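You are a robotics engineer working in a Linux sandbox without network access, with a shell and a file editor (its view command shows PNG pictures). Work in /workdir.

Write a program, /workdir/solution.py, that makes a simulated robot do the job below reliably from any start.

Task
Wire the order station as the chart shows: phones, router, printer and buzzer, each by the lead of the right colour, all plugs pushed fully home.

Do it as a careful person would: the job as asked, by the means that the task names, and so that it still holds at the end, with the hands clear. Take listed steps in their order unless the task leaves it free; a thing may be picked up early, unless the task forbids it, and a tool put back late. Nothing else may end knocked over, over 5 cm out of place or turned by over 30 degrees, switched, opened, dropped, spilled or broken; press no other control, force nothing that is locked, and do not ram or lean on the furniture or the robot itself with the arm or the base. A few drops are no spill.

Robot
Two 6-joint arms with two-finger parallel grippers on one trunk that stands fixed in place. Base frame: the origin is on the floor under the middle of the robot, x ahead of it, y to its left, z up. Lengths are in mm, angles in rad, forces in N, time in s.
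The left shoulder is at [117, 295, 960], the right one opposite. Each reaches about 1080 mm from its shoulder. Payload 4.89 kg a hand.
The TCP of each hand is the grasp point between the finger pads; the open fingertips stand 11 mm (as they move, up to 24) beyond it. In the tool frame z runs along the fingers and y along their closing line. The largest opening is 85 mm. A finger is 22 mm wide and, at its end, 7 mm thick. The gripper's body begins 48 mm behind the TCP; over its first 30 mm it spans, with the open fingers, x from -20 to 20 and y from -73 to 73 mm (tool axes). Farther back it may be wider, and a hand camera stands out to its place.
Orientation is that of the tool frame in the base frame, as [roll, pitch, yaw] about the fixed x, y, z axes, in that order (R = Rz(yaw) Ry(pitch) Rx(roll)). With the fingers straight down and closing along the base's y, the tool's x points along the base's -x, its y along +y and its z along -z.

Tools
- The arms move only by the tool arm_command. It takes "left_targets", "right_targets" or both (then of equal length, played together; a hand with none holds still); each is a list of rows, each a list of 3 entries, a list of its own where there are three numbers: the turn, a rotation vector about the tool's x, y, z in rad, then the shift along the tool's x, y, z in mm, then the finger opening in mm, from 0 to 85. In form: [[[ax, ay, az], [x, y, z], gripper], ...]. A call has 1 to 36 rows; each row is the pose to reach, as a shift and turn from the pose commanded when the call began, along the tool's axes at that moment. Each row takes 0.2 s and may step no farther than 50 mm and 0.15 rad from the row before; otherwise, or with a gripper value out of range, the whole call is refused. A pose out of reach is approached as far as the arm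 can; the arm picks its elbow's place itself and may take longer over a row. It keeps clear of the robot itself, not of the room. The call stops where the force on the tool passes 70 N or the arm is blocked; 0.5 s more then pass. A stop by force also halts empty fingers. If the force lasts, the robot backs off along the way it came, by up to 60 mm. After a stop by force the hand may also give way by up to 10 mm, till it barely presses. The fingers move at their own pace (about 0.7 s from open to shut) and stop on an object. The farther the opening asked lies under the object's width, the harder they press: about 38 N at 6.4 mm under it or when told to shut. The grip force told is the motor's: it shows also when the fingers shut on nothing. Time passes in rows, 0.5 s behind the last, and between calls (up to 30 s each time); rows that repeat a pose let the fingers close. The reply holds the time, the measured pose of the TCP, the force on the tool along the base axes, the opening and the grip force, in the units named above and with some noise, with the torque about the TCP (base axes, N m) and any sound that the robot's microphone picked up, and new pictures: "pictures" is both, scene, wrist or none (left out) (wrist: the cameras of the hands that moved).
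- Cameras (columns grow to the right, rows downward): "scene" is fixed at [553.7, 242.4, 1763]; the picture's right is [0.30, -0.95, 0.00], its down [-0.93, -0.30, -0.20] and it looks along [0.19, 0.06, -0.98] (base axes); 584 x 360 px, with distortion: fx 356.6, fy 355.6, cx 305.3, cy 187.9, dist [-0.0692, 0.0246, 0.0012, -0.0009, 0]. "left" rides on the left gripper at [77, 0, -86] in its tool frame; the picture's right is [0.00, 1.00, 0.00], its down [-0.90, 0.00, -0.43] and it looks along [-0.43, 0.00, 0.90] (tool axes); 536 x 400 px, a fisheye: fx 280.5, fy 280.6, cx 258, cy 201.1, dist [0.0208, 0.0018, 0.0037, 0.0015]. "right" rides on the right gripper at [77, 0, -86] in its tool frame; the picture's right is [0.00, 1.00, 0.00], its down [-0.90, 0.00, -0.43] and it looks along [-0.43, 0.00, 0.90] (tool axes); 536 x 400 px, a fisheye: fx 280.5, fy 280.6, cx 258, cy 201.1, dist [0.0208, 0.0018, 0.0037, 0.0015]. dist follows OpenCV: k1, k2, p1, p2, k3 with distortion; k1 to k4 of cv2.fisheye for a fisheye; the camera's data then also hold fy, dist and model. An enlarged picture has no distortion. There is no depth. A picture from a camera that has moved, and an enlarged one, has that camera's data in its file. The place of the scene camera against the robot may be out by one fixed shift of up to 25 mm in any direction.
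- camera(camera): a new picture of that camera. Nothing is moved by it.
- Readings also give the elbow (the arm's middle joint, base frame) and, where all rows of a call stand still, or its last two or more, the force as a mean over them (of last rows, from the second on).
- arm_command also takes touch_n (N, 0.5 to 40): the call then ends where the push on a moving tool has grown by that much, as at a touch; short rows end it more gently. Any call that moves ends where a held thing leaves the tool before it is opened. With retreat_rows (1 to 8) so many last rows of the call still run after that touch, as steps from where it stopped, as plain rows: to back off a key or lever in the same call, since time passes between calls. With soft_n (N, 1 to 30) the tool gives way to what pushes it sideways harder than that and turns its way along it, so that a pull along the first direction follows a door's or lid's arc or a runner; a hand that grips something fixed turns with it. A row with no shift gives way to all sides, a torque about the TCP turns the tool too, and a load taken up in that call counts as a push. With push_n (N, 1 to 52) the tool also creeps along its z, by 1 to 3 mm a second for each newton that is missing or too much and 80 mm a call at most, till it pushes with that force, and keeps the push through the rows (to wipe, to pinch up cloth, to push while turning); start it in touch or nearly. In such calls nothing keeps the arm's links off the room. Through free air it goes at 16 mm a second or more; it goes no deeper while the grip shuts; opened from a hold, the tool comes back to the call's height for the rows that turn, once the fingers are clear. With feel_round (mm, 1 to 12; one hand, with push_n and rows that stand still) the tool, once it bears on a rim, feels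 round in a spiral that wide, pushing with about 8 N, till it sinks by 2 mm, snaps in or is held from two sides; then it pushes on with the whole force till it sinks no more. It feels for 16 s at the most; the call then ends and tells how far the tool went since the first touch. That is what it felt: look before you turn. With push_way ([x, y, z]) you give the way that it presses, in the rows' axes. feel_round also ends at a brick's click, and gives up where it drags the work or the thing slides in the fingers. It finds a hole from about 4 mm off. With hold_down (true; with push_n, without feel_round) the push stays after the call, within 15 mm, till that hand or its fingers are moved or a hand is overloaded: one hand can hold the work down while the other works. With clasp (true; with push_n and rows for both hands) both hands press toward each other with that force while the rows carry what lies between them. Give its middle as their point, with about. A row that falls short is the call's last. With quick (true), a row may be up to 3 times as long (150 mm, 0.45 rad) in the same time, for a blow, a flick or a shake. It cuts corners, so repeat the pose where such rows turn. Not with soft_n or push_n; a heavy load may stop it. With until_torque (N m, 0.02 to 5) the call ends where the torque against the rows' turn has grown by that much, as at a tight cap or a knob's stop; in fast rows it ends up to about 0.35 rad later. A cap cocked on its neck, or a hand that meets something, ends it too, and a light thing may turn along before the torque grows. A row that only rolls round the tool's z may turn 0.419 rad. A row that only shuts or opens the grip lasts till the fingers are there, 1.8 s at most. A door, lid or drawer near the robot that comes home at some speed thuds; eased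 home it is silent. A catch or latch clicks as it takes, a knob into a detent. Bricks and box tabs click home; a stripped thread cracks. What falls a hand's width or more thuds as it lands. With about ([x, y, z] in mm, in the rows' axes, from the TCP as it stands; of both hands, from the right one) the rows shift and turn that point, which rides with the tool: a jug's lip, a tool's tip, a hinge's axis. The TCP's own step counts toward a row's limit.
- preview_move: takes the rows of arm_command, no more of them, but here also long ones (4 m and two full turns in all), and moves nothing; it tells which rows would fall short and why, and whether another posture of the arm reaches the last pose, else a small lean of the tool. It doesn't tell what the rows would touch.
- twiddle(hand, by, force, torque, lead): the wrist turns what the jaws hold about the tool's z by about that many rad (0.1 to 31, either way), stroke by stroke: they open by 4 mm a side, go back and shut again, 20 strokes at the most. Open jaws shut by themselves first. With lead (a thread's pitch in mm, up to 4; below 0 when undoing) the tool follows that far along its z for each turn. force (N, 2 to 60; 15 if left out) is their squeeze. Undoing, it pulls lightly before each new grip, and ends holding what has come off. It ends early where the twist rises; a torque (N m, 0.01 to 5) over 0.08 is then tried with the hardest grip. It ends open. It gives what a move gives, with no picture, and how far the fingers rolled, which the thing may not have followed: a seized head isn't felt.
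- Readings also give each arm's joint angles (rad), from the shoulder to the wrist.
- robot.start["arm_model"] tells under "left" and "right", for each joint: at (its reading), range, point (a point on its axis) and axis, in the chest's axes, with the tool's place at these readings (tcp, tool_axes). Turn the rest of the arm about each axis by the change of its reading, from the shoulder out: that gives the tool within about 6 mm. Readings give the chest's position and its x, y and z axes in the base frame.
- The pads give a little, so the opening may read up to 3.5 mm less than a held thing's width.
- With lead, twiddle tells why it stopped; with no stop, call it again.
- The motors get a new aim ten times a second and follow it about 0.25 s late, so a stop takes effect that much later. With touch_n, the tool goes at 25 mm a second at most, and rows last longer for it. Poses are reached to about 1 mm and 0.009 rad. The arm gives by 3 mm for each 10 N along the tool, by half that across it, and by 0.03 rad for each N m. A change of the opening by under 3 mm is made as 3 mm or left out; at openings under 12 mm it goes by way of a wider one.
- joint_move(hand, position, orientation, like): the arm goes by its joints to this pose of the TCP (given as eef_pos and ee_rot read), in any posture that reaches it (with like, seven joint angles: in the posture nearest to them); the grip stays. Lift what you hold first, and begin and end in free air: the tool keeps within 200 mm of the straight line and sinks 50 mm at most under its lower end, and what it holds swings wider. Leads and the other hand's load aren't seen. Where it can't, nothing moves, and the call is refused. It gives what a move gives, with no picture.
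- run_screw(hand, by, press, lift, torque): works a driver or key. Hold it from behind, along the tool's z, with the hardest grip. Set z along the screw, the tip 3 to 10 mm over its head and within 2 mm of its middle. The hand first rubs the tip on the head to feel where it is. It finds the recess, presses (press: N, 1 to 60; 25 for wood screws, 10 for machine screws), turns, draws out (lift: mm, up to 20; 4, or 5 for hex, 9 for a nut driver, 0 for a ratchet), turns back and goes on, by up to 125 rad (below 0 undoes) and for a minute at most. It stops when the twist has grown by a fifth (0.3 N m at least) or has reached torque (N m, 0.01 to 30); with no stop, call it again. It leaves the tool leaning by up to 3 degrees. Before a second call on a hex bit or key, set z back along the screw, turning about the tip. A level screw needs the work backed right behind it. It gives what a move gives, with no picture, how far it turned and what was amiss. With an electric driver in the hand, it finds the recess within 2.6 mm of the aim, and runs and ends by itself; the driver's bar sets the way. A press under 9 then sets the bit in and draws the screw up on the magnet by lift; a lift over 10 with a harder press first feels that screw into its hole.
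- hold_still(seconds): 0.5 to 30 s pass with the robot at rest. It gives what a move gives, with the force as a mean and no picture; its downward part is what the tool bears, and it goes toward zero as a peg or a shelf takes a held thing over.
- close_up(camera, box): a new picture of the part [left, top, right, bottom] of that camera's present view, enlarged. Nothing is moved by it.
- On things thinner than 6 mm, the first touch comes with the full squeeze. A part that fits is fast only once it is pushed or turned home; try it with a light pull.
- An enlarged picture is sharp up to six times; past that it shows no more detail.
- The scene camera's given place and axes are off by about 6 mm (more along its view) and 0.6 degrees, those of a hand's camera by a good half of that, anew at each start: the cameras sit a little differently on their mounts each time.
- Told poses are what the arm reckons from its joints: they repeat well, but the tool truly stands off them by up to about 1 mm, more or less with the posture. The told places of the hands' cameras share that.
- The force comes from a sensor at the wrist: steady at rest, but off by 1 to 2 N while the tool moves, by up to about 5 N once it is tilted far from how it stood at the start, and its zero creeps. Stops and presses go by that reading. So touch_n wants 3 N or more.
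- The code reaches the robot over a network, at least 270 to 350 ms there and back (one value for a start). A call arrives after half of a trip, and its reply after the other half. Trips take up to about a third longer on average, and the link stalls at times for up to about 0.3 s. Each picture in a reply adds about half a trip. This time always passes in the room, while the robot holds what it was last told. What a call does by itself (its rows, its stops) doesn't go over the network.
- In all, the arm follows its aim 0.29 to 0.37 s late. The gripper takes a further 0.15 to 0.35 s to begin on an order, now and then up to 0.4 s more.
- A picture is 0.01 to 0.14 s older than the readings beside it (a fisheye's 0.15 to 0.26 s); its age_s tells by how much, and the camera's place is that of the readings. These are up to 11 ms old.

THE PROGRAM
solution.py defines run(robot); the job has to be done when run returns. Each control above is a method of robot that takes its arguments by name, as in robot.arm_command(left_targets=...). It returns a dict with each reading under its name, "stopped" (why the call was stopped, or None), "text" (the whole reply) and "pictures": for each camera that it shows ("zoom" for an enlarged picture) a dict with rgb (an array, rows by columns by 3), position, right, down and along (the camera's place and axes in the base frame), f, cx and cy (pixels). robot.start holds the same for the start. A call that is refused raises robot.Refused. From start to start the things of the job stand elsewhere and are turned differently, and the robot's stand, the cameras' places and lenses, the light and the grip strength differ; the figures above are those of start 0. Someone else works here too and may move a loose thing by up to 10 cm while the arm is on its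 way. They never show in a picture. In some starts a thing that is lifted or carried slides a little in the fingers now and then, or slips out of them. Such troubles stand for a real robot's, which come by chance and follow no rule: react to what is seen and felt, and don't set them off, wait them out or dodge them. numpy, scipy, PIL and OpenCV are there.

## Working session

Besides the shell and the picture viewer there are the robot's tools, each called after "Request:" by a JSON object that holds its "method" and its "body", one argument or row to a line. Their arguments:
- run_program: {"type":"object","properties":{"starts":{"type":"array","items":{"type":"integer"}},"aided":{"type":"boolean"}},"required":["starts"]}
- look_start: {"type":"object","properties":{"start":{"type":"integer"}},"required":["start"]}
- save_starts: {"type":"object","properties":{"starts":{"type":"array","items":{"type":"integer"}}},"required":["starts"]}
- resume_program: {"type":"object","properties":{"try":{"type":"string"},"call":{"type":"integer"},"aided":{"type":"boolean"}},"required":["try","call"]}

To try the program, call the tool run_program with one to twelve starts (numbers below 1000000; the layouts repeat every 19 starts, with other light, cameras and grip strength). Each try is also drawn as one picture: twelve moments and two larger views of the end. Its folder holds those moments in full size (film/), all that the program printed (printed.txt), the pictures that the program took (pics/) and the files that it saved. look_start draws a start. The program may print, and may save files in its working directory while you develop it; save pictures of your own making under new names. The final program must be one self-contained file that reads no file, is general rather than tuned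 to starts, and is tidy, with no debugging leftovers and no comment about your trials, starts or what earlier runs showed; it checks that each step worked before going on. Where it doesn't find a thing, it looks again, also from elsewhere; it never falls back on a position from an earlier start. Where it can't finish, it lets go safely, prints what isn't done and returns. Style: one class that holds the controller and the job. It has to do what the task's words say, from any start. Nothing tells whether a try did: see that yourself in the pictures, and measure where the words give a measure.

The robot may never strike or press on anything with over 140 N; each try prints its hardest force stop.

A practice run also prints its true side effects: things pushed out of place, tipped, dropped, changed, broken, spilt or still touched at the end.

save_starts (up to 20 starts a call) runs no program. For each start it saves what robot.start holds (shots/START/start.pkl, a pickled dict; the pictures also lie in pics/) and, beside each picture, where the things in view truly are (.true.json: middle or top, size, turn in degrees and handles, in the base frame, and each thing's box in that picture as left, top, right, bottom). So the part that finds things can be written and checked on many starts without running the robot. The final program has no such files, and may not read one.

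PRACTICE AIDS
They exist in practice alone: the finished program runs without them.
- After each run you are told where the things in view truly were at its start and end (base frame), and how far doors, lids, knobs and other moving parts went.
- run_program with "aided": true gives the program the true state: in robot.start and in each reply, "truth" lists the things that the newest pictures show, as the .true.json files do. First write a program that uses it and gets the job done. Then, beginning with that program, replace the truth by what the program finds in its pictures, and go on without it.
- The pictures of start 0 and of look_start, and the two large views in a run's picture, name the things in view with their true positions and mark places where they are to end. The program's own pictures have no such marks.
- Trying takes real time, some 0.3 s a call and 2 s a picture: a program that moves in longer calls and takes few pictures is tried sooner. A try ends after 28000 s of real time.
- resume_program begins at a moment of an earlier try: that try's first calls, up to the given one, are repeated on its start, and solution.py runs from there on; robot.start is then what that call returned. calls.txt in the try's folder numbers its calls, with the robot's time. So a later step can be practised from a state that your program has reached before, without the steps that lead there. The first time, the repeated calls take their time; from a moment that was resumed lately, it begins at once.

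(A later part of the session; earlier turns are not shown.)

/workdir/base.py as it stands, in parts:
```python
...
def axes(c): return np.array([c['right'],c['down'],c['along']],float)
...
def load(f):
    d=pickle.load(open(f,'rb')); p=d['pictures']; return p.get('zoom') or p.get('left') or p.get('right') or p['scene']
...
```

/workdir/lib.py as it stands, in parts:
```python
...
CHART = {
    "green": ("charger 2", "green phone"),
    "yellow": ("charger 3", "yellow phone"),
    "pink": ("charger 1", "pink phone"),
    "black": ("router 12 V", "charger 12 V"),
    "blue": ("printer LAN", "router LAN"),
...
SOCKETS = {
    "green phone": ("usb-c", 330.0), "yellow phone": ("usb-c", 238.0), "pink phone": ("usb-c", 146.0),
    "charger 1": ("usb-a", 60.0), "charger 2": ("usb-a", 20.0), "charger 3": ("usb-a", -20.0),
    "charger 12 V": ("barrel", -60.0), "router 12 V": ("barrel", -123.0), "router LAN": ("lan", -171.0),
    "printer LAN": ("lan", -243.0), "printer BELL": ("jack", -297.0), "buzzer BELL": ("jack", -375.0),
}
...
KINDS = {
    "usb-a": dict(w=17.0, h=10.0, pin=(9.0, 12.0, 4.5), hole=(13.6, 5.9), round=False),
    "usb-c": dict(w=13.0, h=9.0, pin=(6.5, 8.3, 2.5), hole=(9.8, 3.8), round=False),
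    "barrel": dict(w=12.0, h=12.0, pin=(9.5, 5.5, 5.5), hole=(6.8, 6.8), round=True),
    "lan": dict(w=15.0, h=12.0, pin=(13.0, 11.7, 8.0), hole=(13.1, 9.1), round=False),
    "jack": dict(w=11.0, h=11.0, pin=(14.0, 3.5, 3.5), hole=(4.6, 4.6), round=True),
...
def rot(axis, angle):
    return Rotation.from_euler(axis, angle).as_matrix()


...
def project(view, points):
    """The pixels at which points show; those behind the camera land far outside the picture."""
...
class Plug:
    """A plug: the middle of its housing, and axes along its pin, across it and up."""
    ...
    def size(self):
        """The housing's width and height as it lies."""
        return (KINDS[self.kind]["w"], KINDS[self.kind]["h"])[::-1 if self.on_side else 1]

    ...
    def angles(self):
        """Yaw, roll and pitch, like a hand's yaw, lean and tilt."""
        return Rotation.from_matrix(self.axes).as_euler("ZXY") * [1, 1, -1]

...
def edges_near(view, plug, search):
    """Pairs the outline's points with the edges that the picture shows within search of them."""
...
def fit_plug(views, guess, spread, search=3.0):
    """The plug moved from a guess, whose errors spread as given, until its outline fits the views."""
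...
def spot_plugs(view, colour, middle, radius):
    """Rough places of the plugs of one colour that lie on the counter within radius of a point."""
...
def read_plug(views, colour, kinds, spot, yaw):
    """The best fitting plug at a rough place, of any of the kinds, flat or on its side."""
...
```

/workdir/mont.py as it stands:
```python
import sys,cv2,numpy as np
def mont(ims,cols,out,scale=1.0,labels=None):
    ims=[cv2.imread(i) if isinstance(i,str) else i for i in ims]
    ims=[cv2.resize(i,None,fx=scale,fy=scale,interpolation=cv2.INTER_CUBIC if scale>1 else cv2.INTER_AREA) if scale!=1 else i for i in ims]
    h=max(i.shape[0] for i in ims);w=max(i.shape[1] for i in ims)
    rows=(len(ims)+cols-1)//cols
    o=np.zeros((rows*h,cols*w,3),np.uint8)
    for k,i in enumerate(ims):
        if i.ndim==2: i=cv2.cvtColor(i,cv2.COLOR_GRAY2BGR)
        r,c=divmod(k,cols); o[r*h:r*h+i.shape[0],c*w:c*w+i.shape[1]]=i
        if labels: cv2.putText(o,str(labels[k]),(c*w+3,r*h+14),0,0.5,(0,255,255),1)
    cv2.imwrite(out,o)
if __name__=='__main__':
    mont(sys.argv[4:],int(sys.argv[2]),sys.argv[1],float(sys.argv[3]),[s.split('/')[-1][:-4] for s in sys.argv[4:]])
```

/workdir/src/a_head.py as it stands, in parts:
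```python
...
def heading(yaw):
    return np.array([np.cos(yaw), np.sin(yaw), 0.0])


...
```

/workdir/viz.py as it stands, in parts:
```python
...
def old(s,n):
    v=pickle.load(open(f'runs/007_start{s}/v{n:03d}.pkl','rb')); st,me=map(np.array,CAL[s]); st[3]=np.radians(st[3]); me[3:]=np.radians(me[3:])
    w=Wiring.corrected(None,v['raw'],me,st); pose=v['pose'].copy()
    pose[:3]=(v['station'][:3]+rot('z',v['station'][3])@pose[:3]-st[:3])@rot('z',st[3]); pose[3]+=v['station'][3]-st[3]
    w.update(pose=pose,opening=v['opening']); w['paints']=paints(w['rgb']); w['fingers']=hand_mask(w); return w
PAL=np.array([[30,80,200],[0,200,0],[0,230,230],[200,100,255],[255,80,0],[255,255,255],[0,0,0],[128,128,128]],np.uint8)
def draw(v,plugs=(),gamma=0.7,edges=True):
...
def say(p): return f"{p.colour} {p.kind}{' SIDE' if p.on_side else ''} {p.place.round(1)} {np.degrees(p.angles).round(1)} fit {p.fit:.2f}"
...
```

View /workdir/v/a.png

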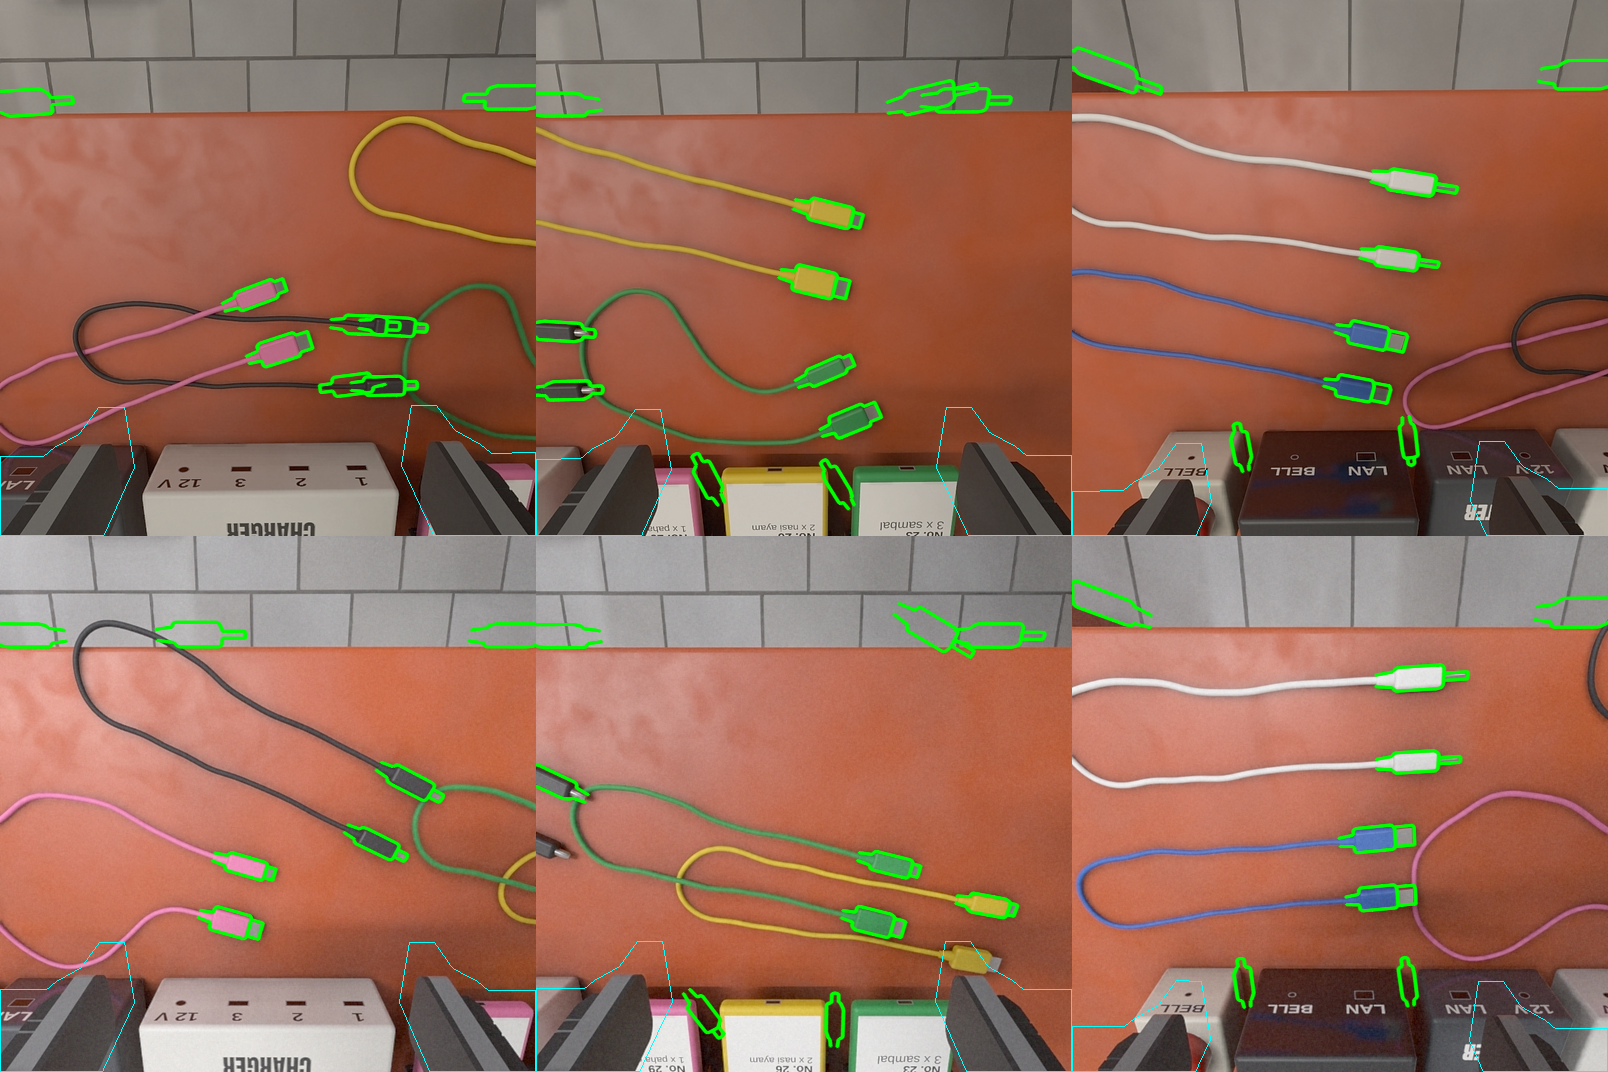

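```bash
cd /workdir; cat > t.py <<'E'
from viz import *
ims=[]
for s,c,k,ov in ((0,'yellow','usb-c',12),(20,'black','barrel',11),(36,'blue','lan',13)):
    v=old(s,14); g=old(s,15); l=old(s,16)
    pose=g['pose']; spot=pose[:2]+3*heading(pose[3])[:2]
    p,tr=read_plug([v],c,[k],spot,pose[3]); print('hover',say(p))
    p2,tr=read_plug([v,old(s,ov)],c,[k],spot,pose[3]); print('both ',say(p2))
    a=fit_plug([g],p2,(3,1,3,0.01,0.1,0.01)); print('grip ',say(a), g['pose'][:3])
    b=replace(a,place=a.place+l['pose'][:3]-g['pose'][:3]); b=fit_plug([l],b,(3,1,3,0.01,0.1,0.01)); print('lift ',say(b),l['pose'][:3])
    ims+=[draw(v,[p2]),draw(g,[a]),PAL[g['paints']]]
mont(ims,3,'v/a.png',1.0)
E
python3 t.py
```

```text
hover yellow usb-c [-166.6  277.4    4.5] [76.4  0.1 -2. ] fit 0.99
both  yellow usb-c [-166.4  276.9    4.3] [76.4 -1.3  1. ] fit 0.87
grip  yellow usb-c [-165.9  277.3    4.6] [76.2 -1.2 -2.2] fit 0.90 [-167.55  274.12    4.28]
lift  yellow usb-c [-165.9  277.4   64.5] [76.2 -1.2 -2.3] fit 0.98 [-167.35  274.02   64.08]
hover black barrel [-155.7   56.5    4. ] [104.5  -0.8  -1.5] fit 0.84
both  black barrel [-155.1   55.2    5.7] [104.2  -2.4  -3.6] fit 0.72
grip  black barrel [-156.3   55.2    6. ] [104.2  -2.3  -4.5] fit 0.78 [-155.76   52.73    4.98]
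lift  black barrel [-156.3   54.3   67.3] [104.3  -2.3  -4.3] fit 0.83 [-155.9    52.61   65.28]
hover blue lan [-107.8 -236.6    5.4] [96.   0.1 -2.2] fit 0.93
both  blue lan [-107.4 -237.9    6.4] [95.8 -4.5 -0.1] fit 0.79
grip  blue lan [-107.1 -237.4    6.7] [95.7 -4.4 -3.6] fit 0.76 [-107.79 -238.46    3.27]
lift  blue lan [-107.1 -238.4   67.8] [95.5 -4.2 -4.4] fit 0.89 [-107.99 -238.76   63.87]
```

View /workdir/v/a.png

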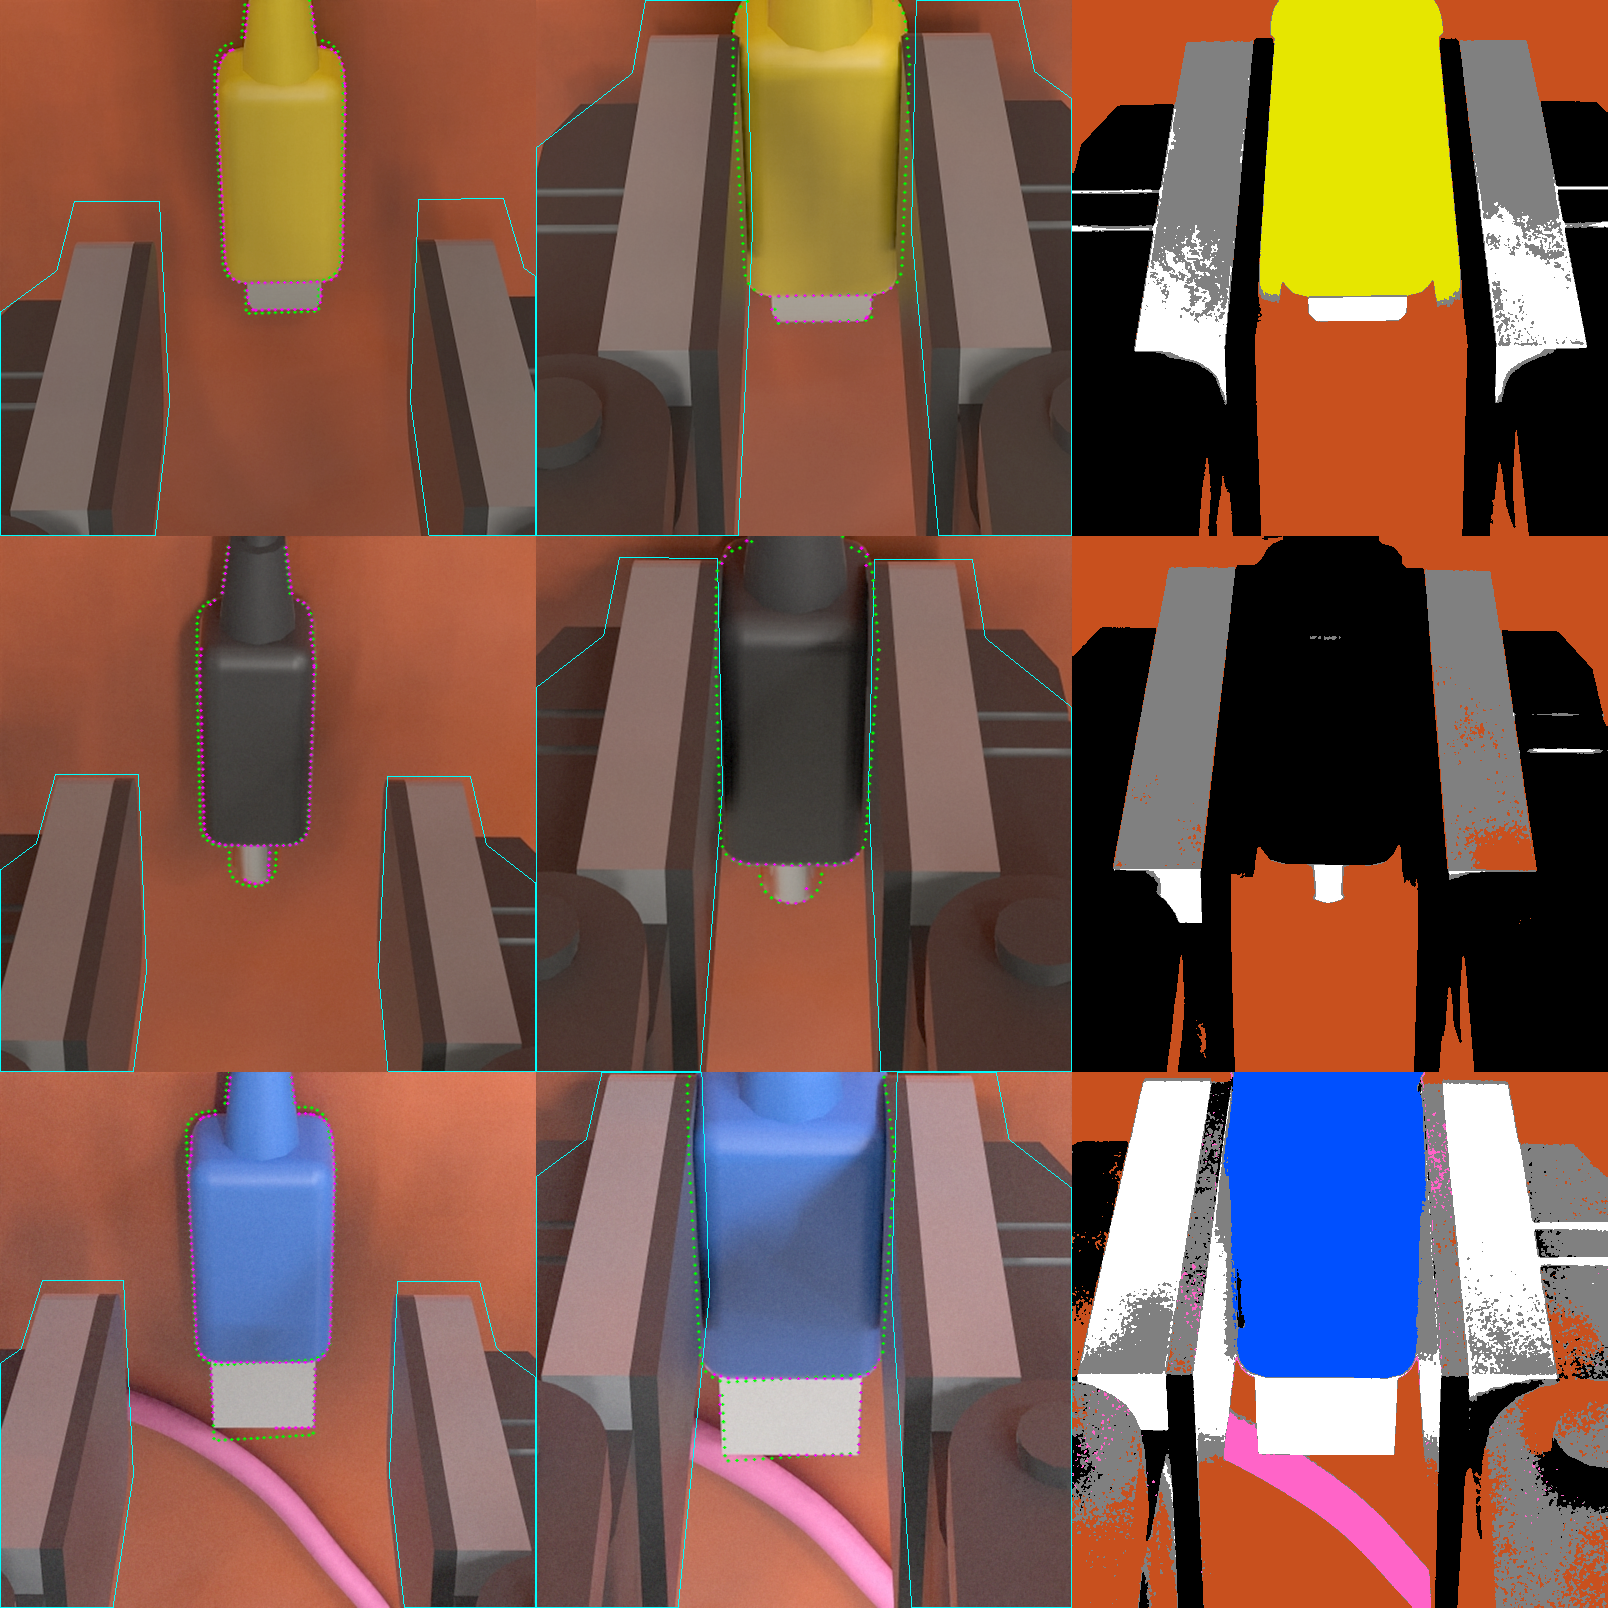

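```bash
cd /workdir; python3 - <<'E'
import json,glob,collections
S=collections.Counter()
for f in glob.glob('shots/*/pics/*.true.json'):
    for t in json.load(open(f))['things']:
        if 'plug' in t['name']: S[(t['name'],tuple(t['size']))]+=1
print(S.most_common(12))
E
cat > t.py <<'E'
from viz import *
import lib
for s,c,k,ov in ((0,'yellow','usb-c',12),(20,'black','barrel',11),(36,'blue','lan',13)):
    v=old(s,14); g=old(s,15)
    pose=g['pose']; spot=pose[:2]+3*heading(pose[3])[:2]
    p=Plug(c,k,np.r_[spot,KINDS[k]['h']/2],rot('z',pose[3]))
    p=fit_plug([v],p,(3,3,1,1e-3,1e-3,0.1))
    pts,nr,ed,pm,worth,_=edges_near(v,p,1.5)
    r=((ed-project(v,p.place+pts@p.axes.T))*nr).sum(1)/pm
    print(say(p))
    for name,m in (('rear',(abs(pts[:,0]+14)<.6)&(abs(pts[:,1])>4)),('front',(abs(pts[:,0]-13)<1.01)&(abs(pts[:,1])<3)&(worth==1)),('sides',(abs(pts[:,0])<10)),('tip',(worth<1)&(nr[:,1]>0.9)),('pinside',(worth<1)&(abs(nr[:,1])<0.3)),('boot',(pts[:,0]<-14.5))):
        print('  ',name,m.sum(),np.median(r[m]).round(2))
# top views
for s in (0,20,36,16):
  for n,y in ((11,0),(12,260),(13,-260)):
    v=old(s,n)
    for c,socks in CHART.items():
        for spot,yaw in spot_plugs(v,c,np.array([-110,y]),140):
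            p,tr=read_plug([v],c,sorted({SOCKETS[k][0] for k in socks}),spot,yaw)
            if p.fit<0.65: continue
            p=fit_plug([v],replace(p,axes=rot('z',p.angles[0]),place=np.r_[p.place[:2],p.size[1]/2]),(3,3,.3,1e-3,1e-3,0.1))
            pts,nr,ed,pm,worth,_=edges_near(v,p,1.5); r=((ed-project(v,p.place+pts@p.axes.T))*nr).sum(1)/pm
            L=14+KINDS[p.kind]['pin'][0]; d=project(v,p.tip)-project(v,p.place); d/=np.linalg.norm(d)
            print(p.kind,*[f'{np.median(r[m]):.2f}' for m in ((abs(pts[:,0]+14)<.6)&(nr@d<-.7),(abs(pts[:,0]-13)<1.01)&(nr@d>.9)&(worth==1),abs(pts[:,0])<10,(worth<1)&(nr@d>.9))],end=' | ')
E
python3 t.py 2>/dev/null
```

```text
[(('black plug', (12.0, 12.0, 48.0)), 228), (('blue plug', (15.0, 12.0, 51.0)), 228), (('green plug', (17.0, 10.0, 47.0)), 114), (('green plug', (13.0, 9.0, 44.0)), 114), (('yellow plug', (17.0, 10.0, 47.0)), 114), (('yellow plug', (13.0, 9.0, 44.0)), 114), (('pink plug', (17.0, 10.0, 47.0)), 114), (('pink plug', (13.0, 9.0, 44.0)), 114)]
yellow usb-c [-166.6  277.5    4. ] [76.4 -0.  -0. ] fit 0.95
   rear 3 -0.29
   front 9 -0.03
   sides 45 0.03
   tip 11 -0.25
   pinside 7 0.06
   boot 13 -0.02
black barrel [-155.8   56.8    3.5] [104.6  -0.   -0. ] fit 0.83
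   rear 2 -0.15
   front 9 -0.0
   sides 45 -0.08
   tip 4 -0.83
   pinside 10 -1.08
   boot 16 0.03
blue lan [-107.8 -236.4    4.9] [96.  0. -0.] fit 0.90
   rear 3 -0.2
   front 8 -0.06
   sides 45 0.03
   tip 14 -1.05
   pinside 18 0.1
   boot 12 0.0
usb-c -0.01 -0.08 -0.13 0.08 | usb-a 0.07 -0.38 -0.33 0.07 | barrel -0.03 -0.69 -0.24 -1.03 | barrel -0.53 -0.17 -0.46 -0.81 | usb-a 0.04 -0.33 -0.23 0.10 | usb-c 0.03 -0.57 -0.41 0.02 | usb-a -0.10 -0.11 -0.05 0.21 | usb-c -0.12 -0.11 0.05 0.28 | lan -0.36 -0.07 -0.17 -0.59 | lan -0.64 -0.02 -0.32 -1.48 | jack -0.20 0.03 -0.09 -0.64 | jack -0.16 -0.03 0.02 -0.94 | usb-c -0.31 -0.03 -0.09 0.80 | usb-a 0.10 -0.06 0.07 0.19 | barrel -0.77 0.02 -0.24 -0.61 | barrel -0.63 0.01 0.09 -0.41 | usb-a -0.12 -0.10 -0.19 0.35 | usb-c -0.34 -0.11 -0.47 0.31 | usb-c -0.23 -0.05 0.12 -0.03 | usb-a -0.22 -0.02 0.11 -0.28 | lan -0.05 nan 0.03 -1.33 | lan -0.04 nan -0.23 -1.67 | jack -0.12 0.00 0.06 -0.86 | jack -0.21 0.04 0.01 -0.53 | usb-c -0.51 -0.02 -0.42 0.52 | usb-a -0.12 -0.17 -0.16 0.34 | barrel -0.73 0.01 -0.46 -0.59 | barrel -0.54 0.01 -0.45 -0.82 | usb-a -0.40 -0.06 -0.25 0.01 | usb-c -0.49 -0.08 -0.27 0.15 | usb-c -0.22 -0.07 -0.02 -0.10 | lan -0.23 -0.06 -0.08 -1.48 | lan -0.32 -0.05 -0.33 -0.87 | jack -0.20 -0.02 0.01 -0.88 | jack -0.15 -0.00 0.13 -0.74 | usb-c -0.27 -0.20 -0.15 0.22 | usb-a -0.11 -0.14 0.05 -0.00 | barrel -0.51 -0.07 -0.63 -0.59 | barrel -0.40 0.03 0.20 -0.75 | usb-c -0.38 -0.05 -0.19 0.18 | usb-a -0.45 -0.03 -0.25 -0.07 | usb-c -0.19 -0.11 0.06 0.39 | usb-a -0.11 -0.19 0.15 0.37 | lan -0.40 -0.05 -0.31 -1.36 | lan -0.27 -0.10 -0.06 -1.25 | jack -0.06 -0.01 0.12 -0.96 | jack -0.01 0.01 0.00 -1.16 | 
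```

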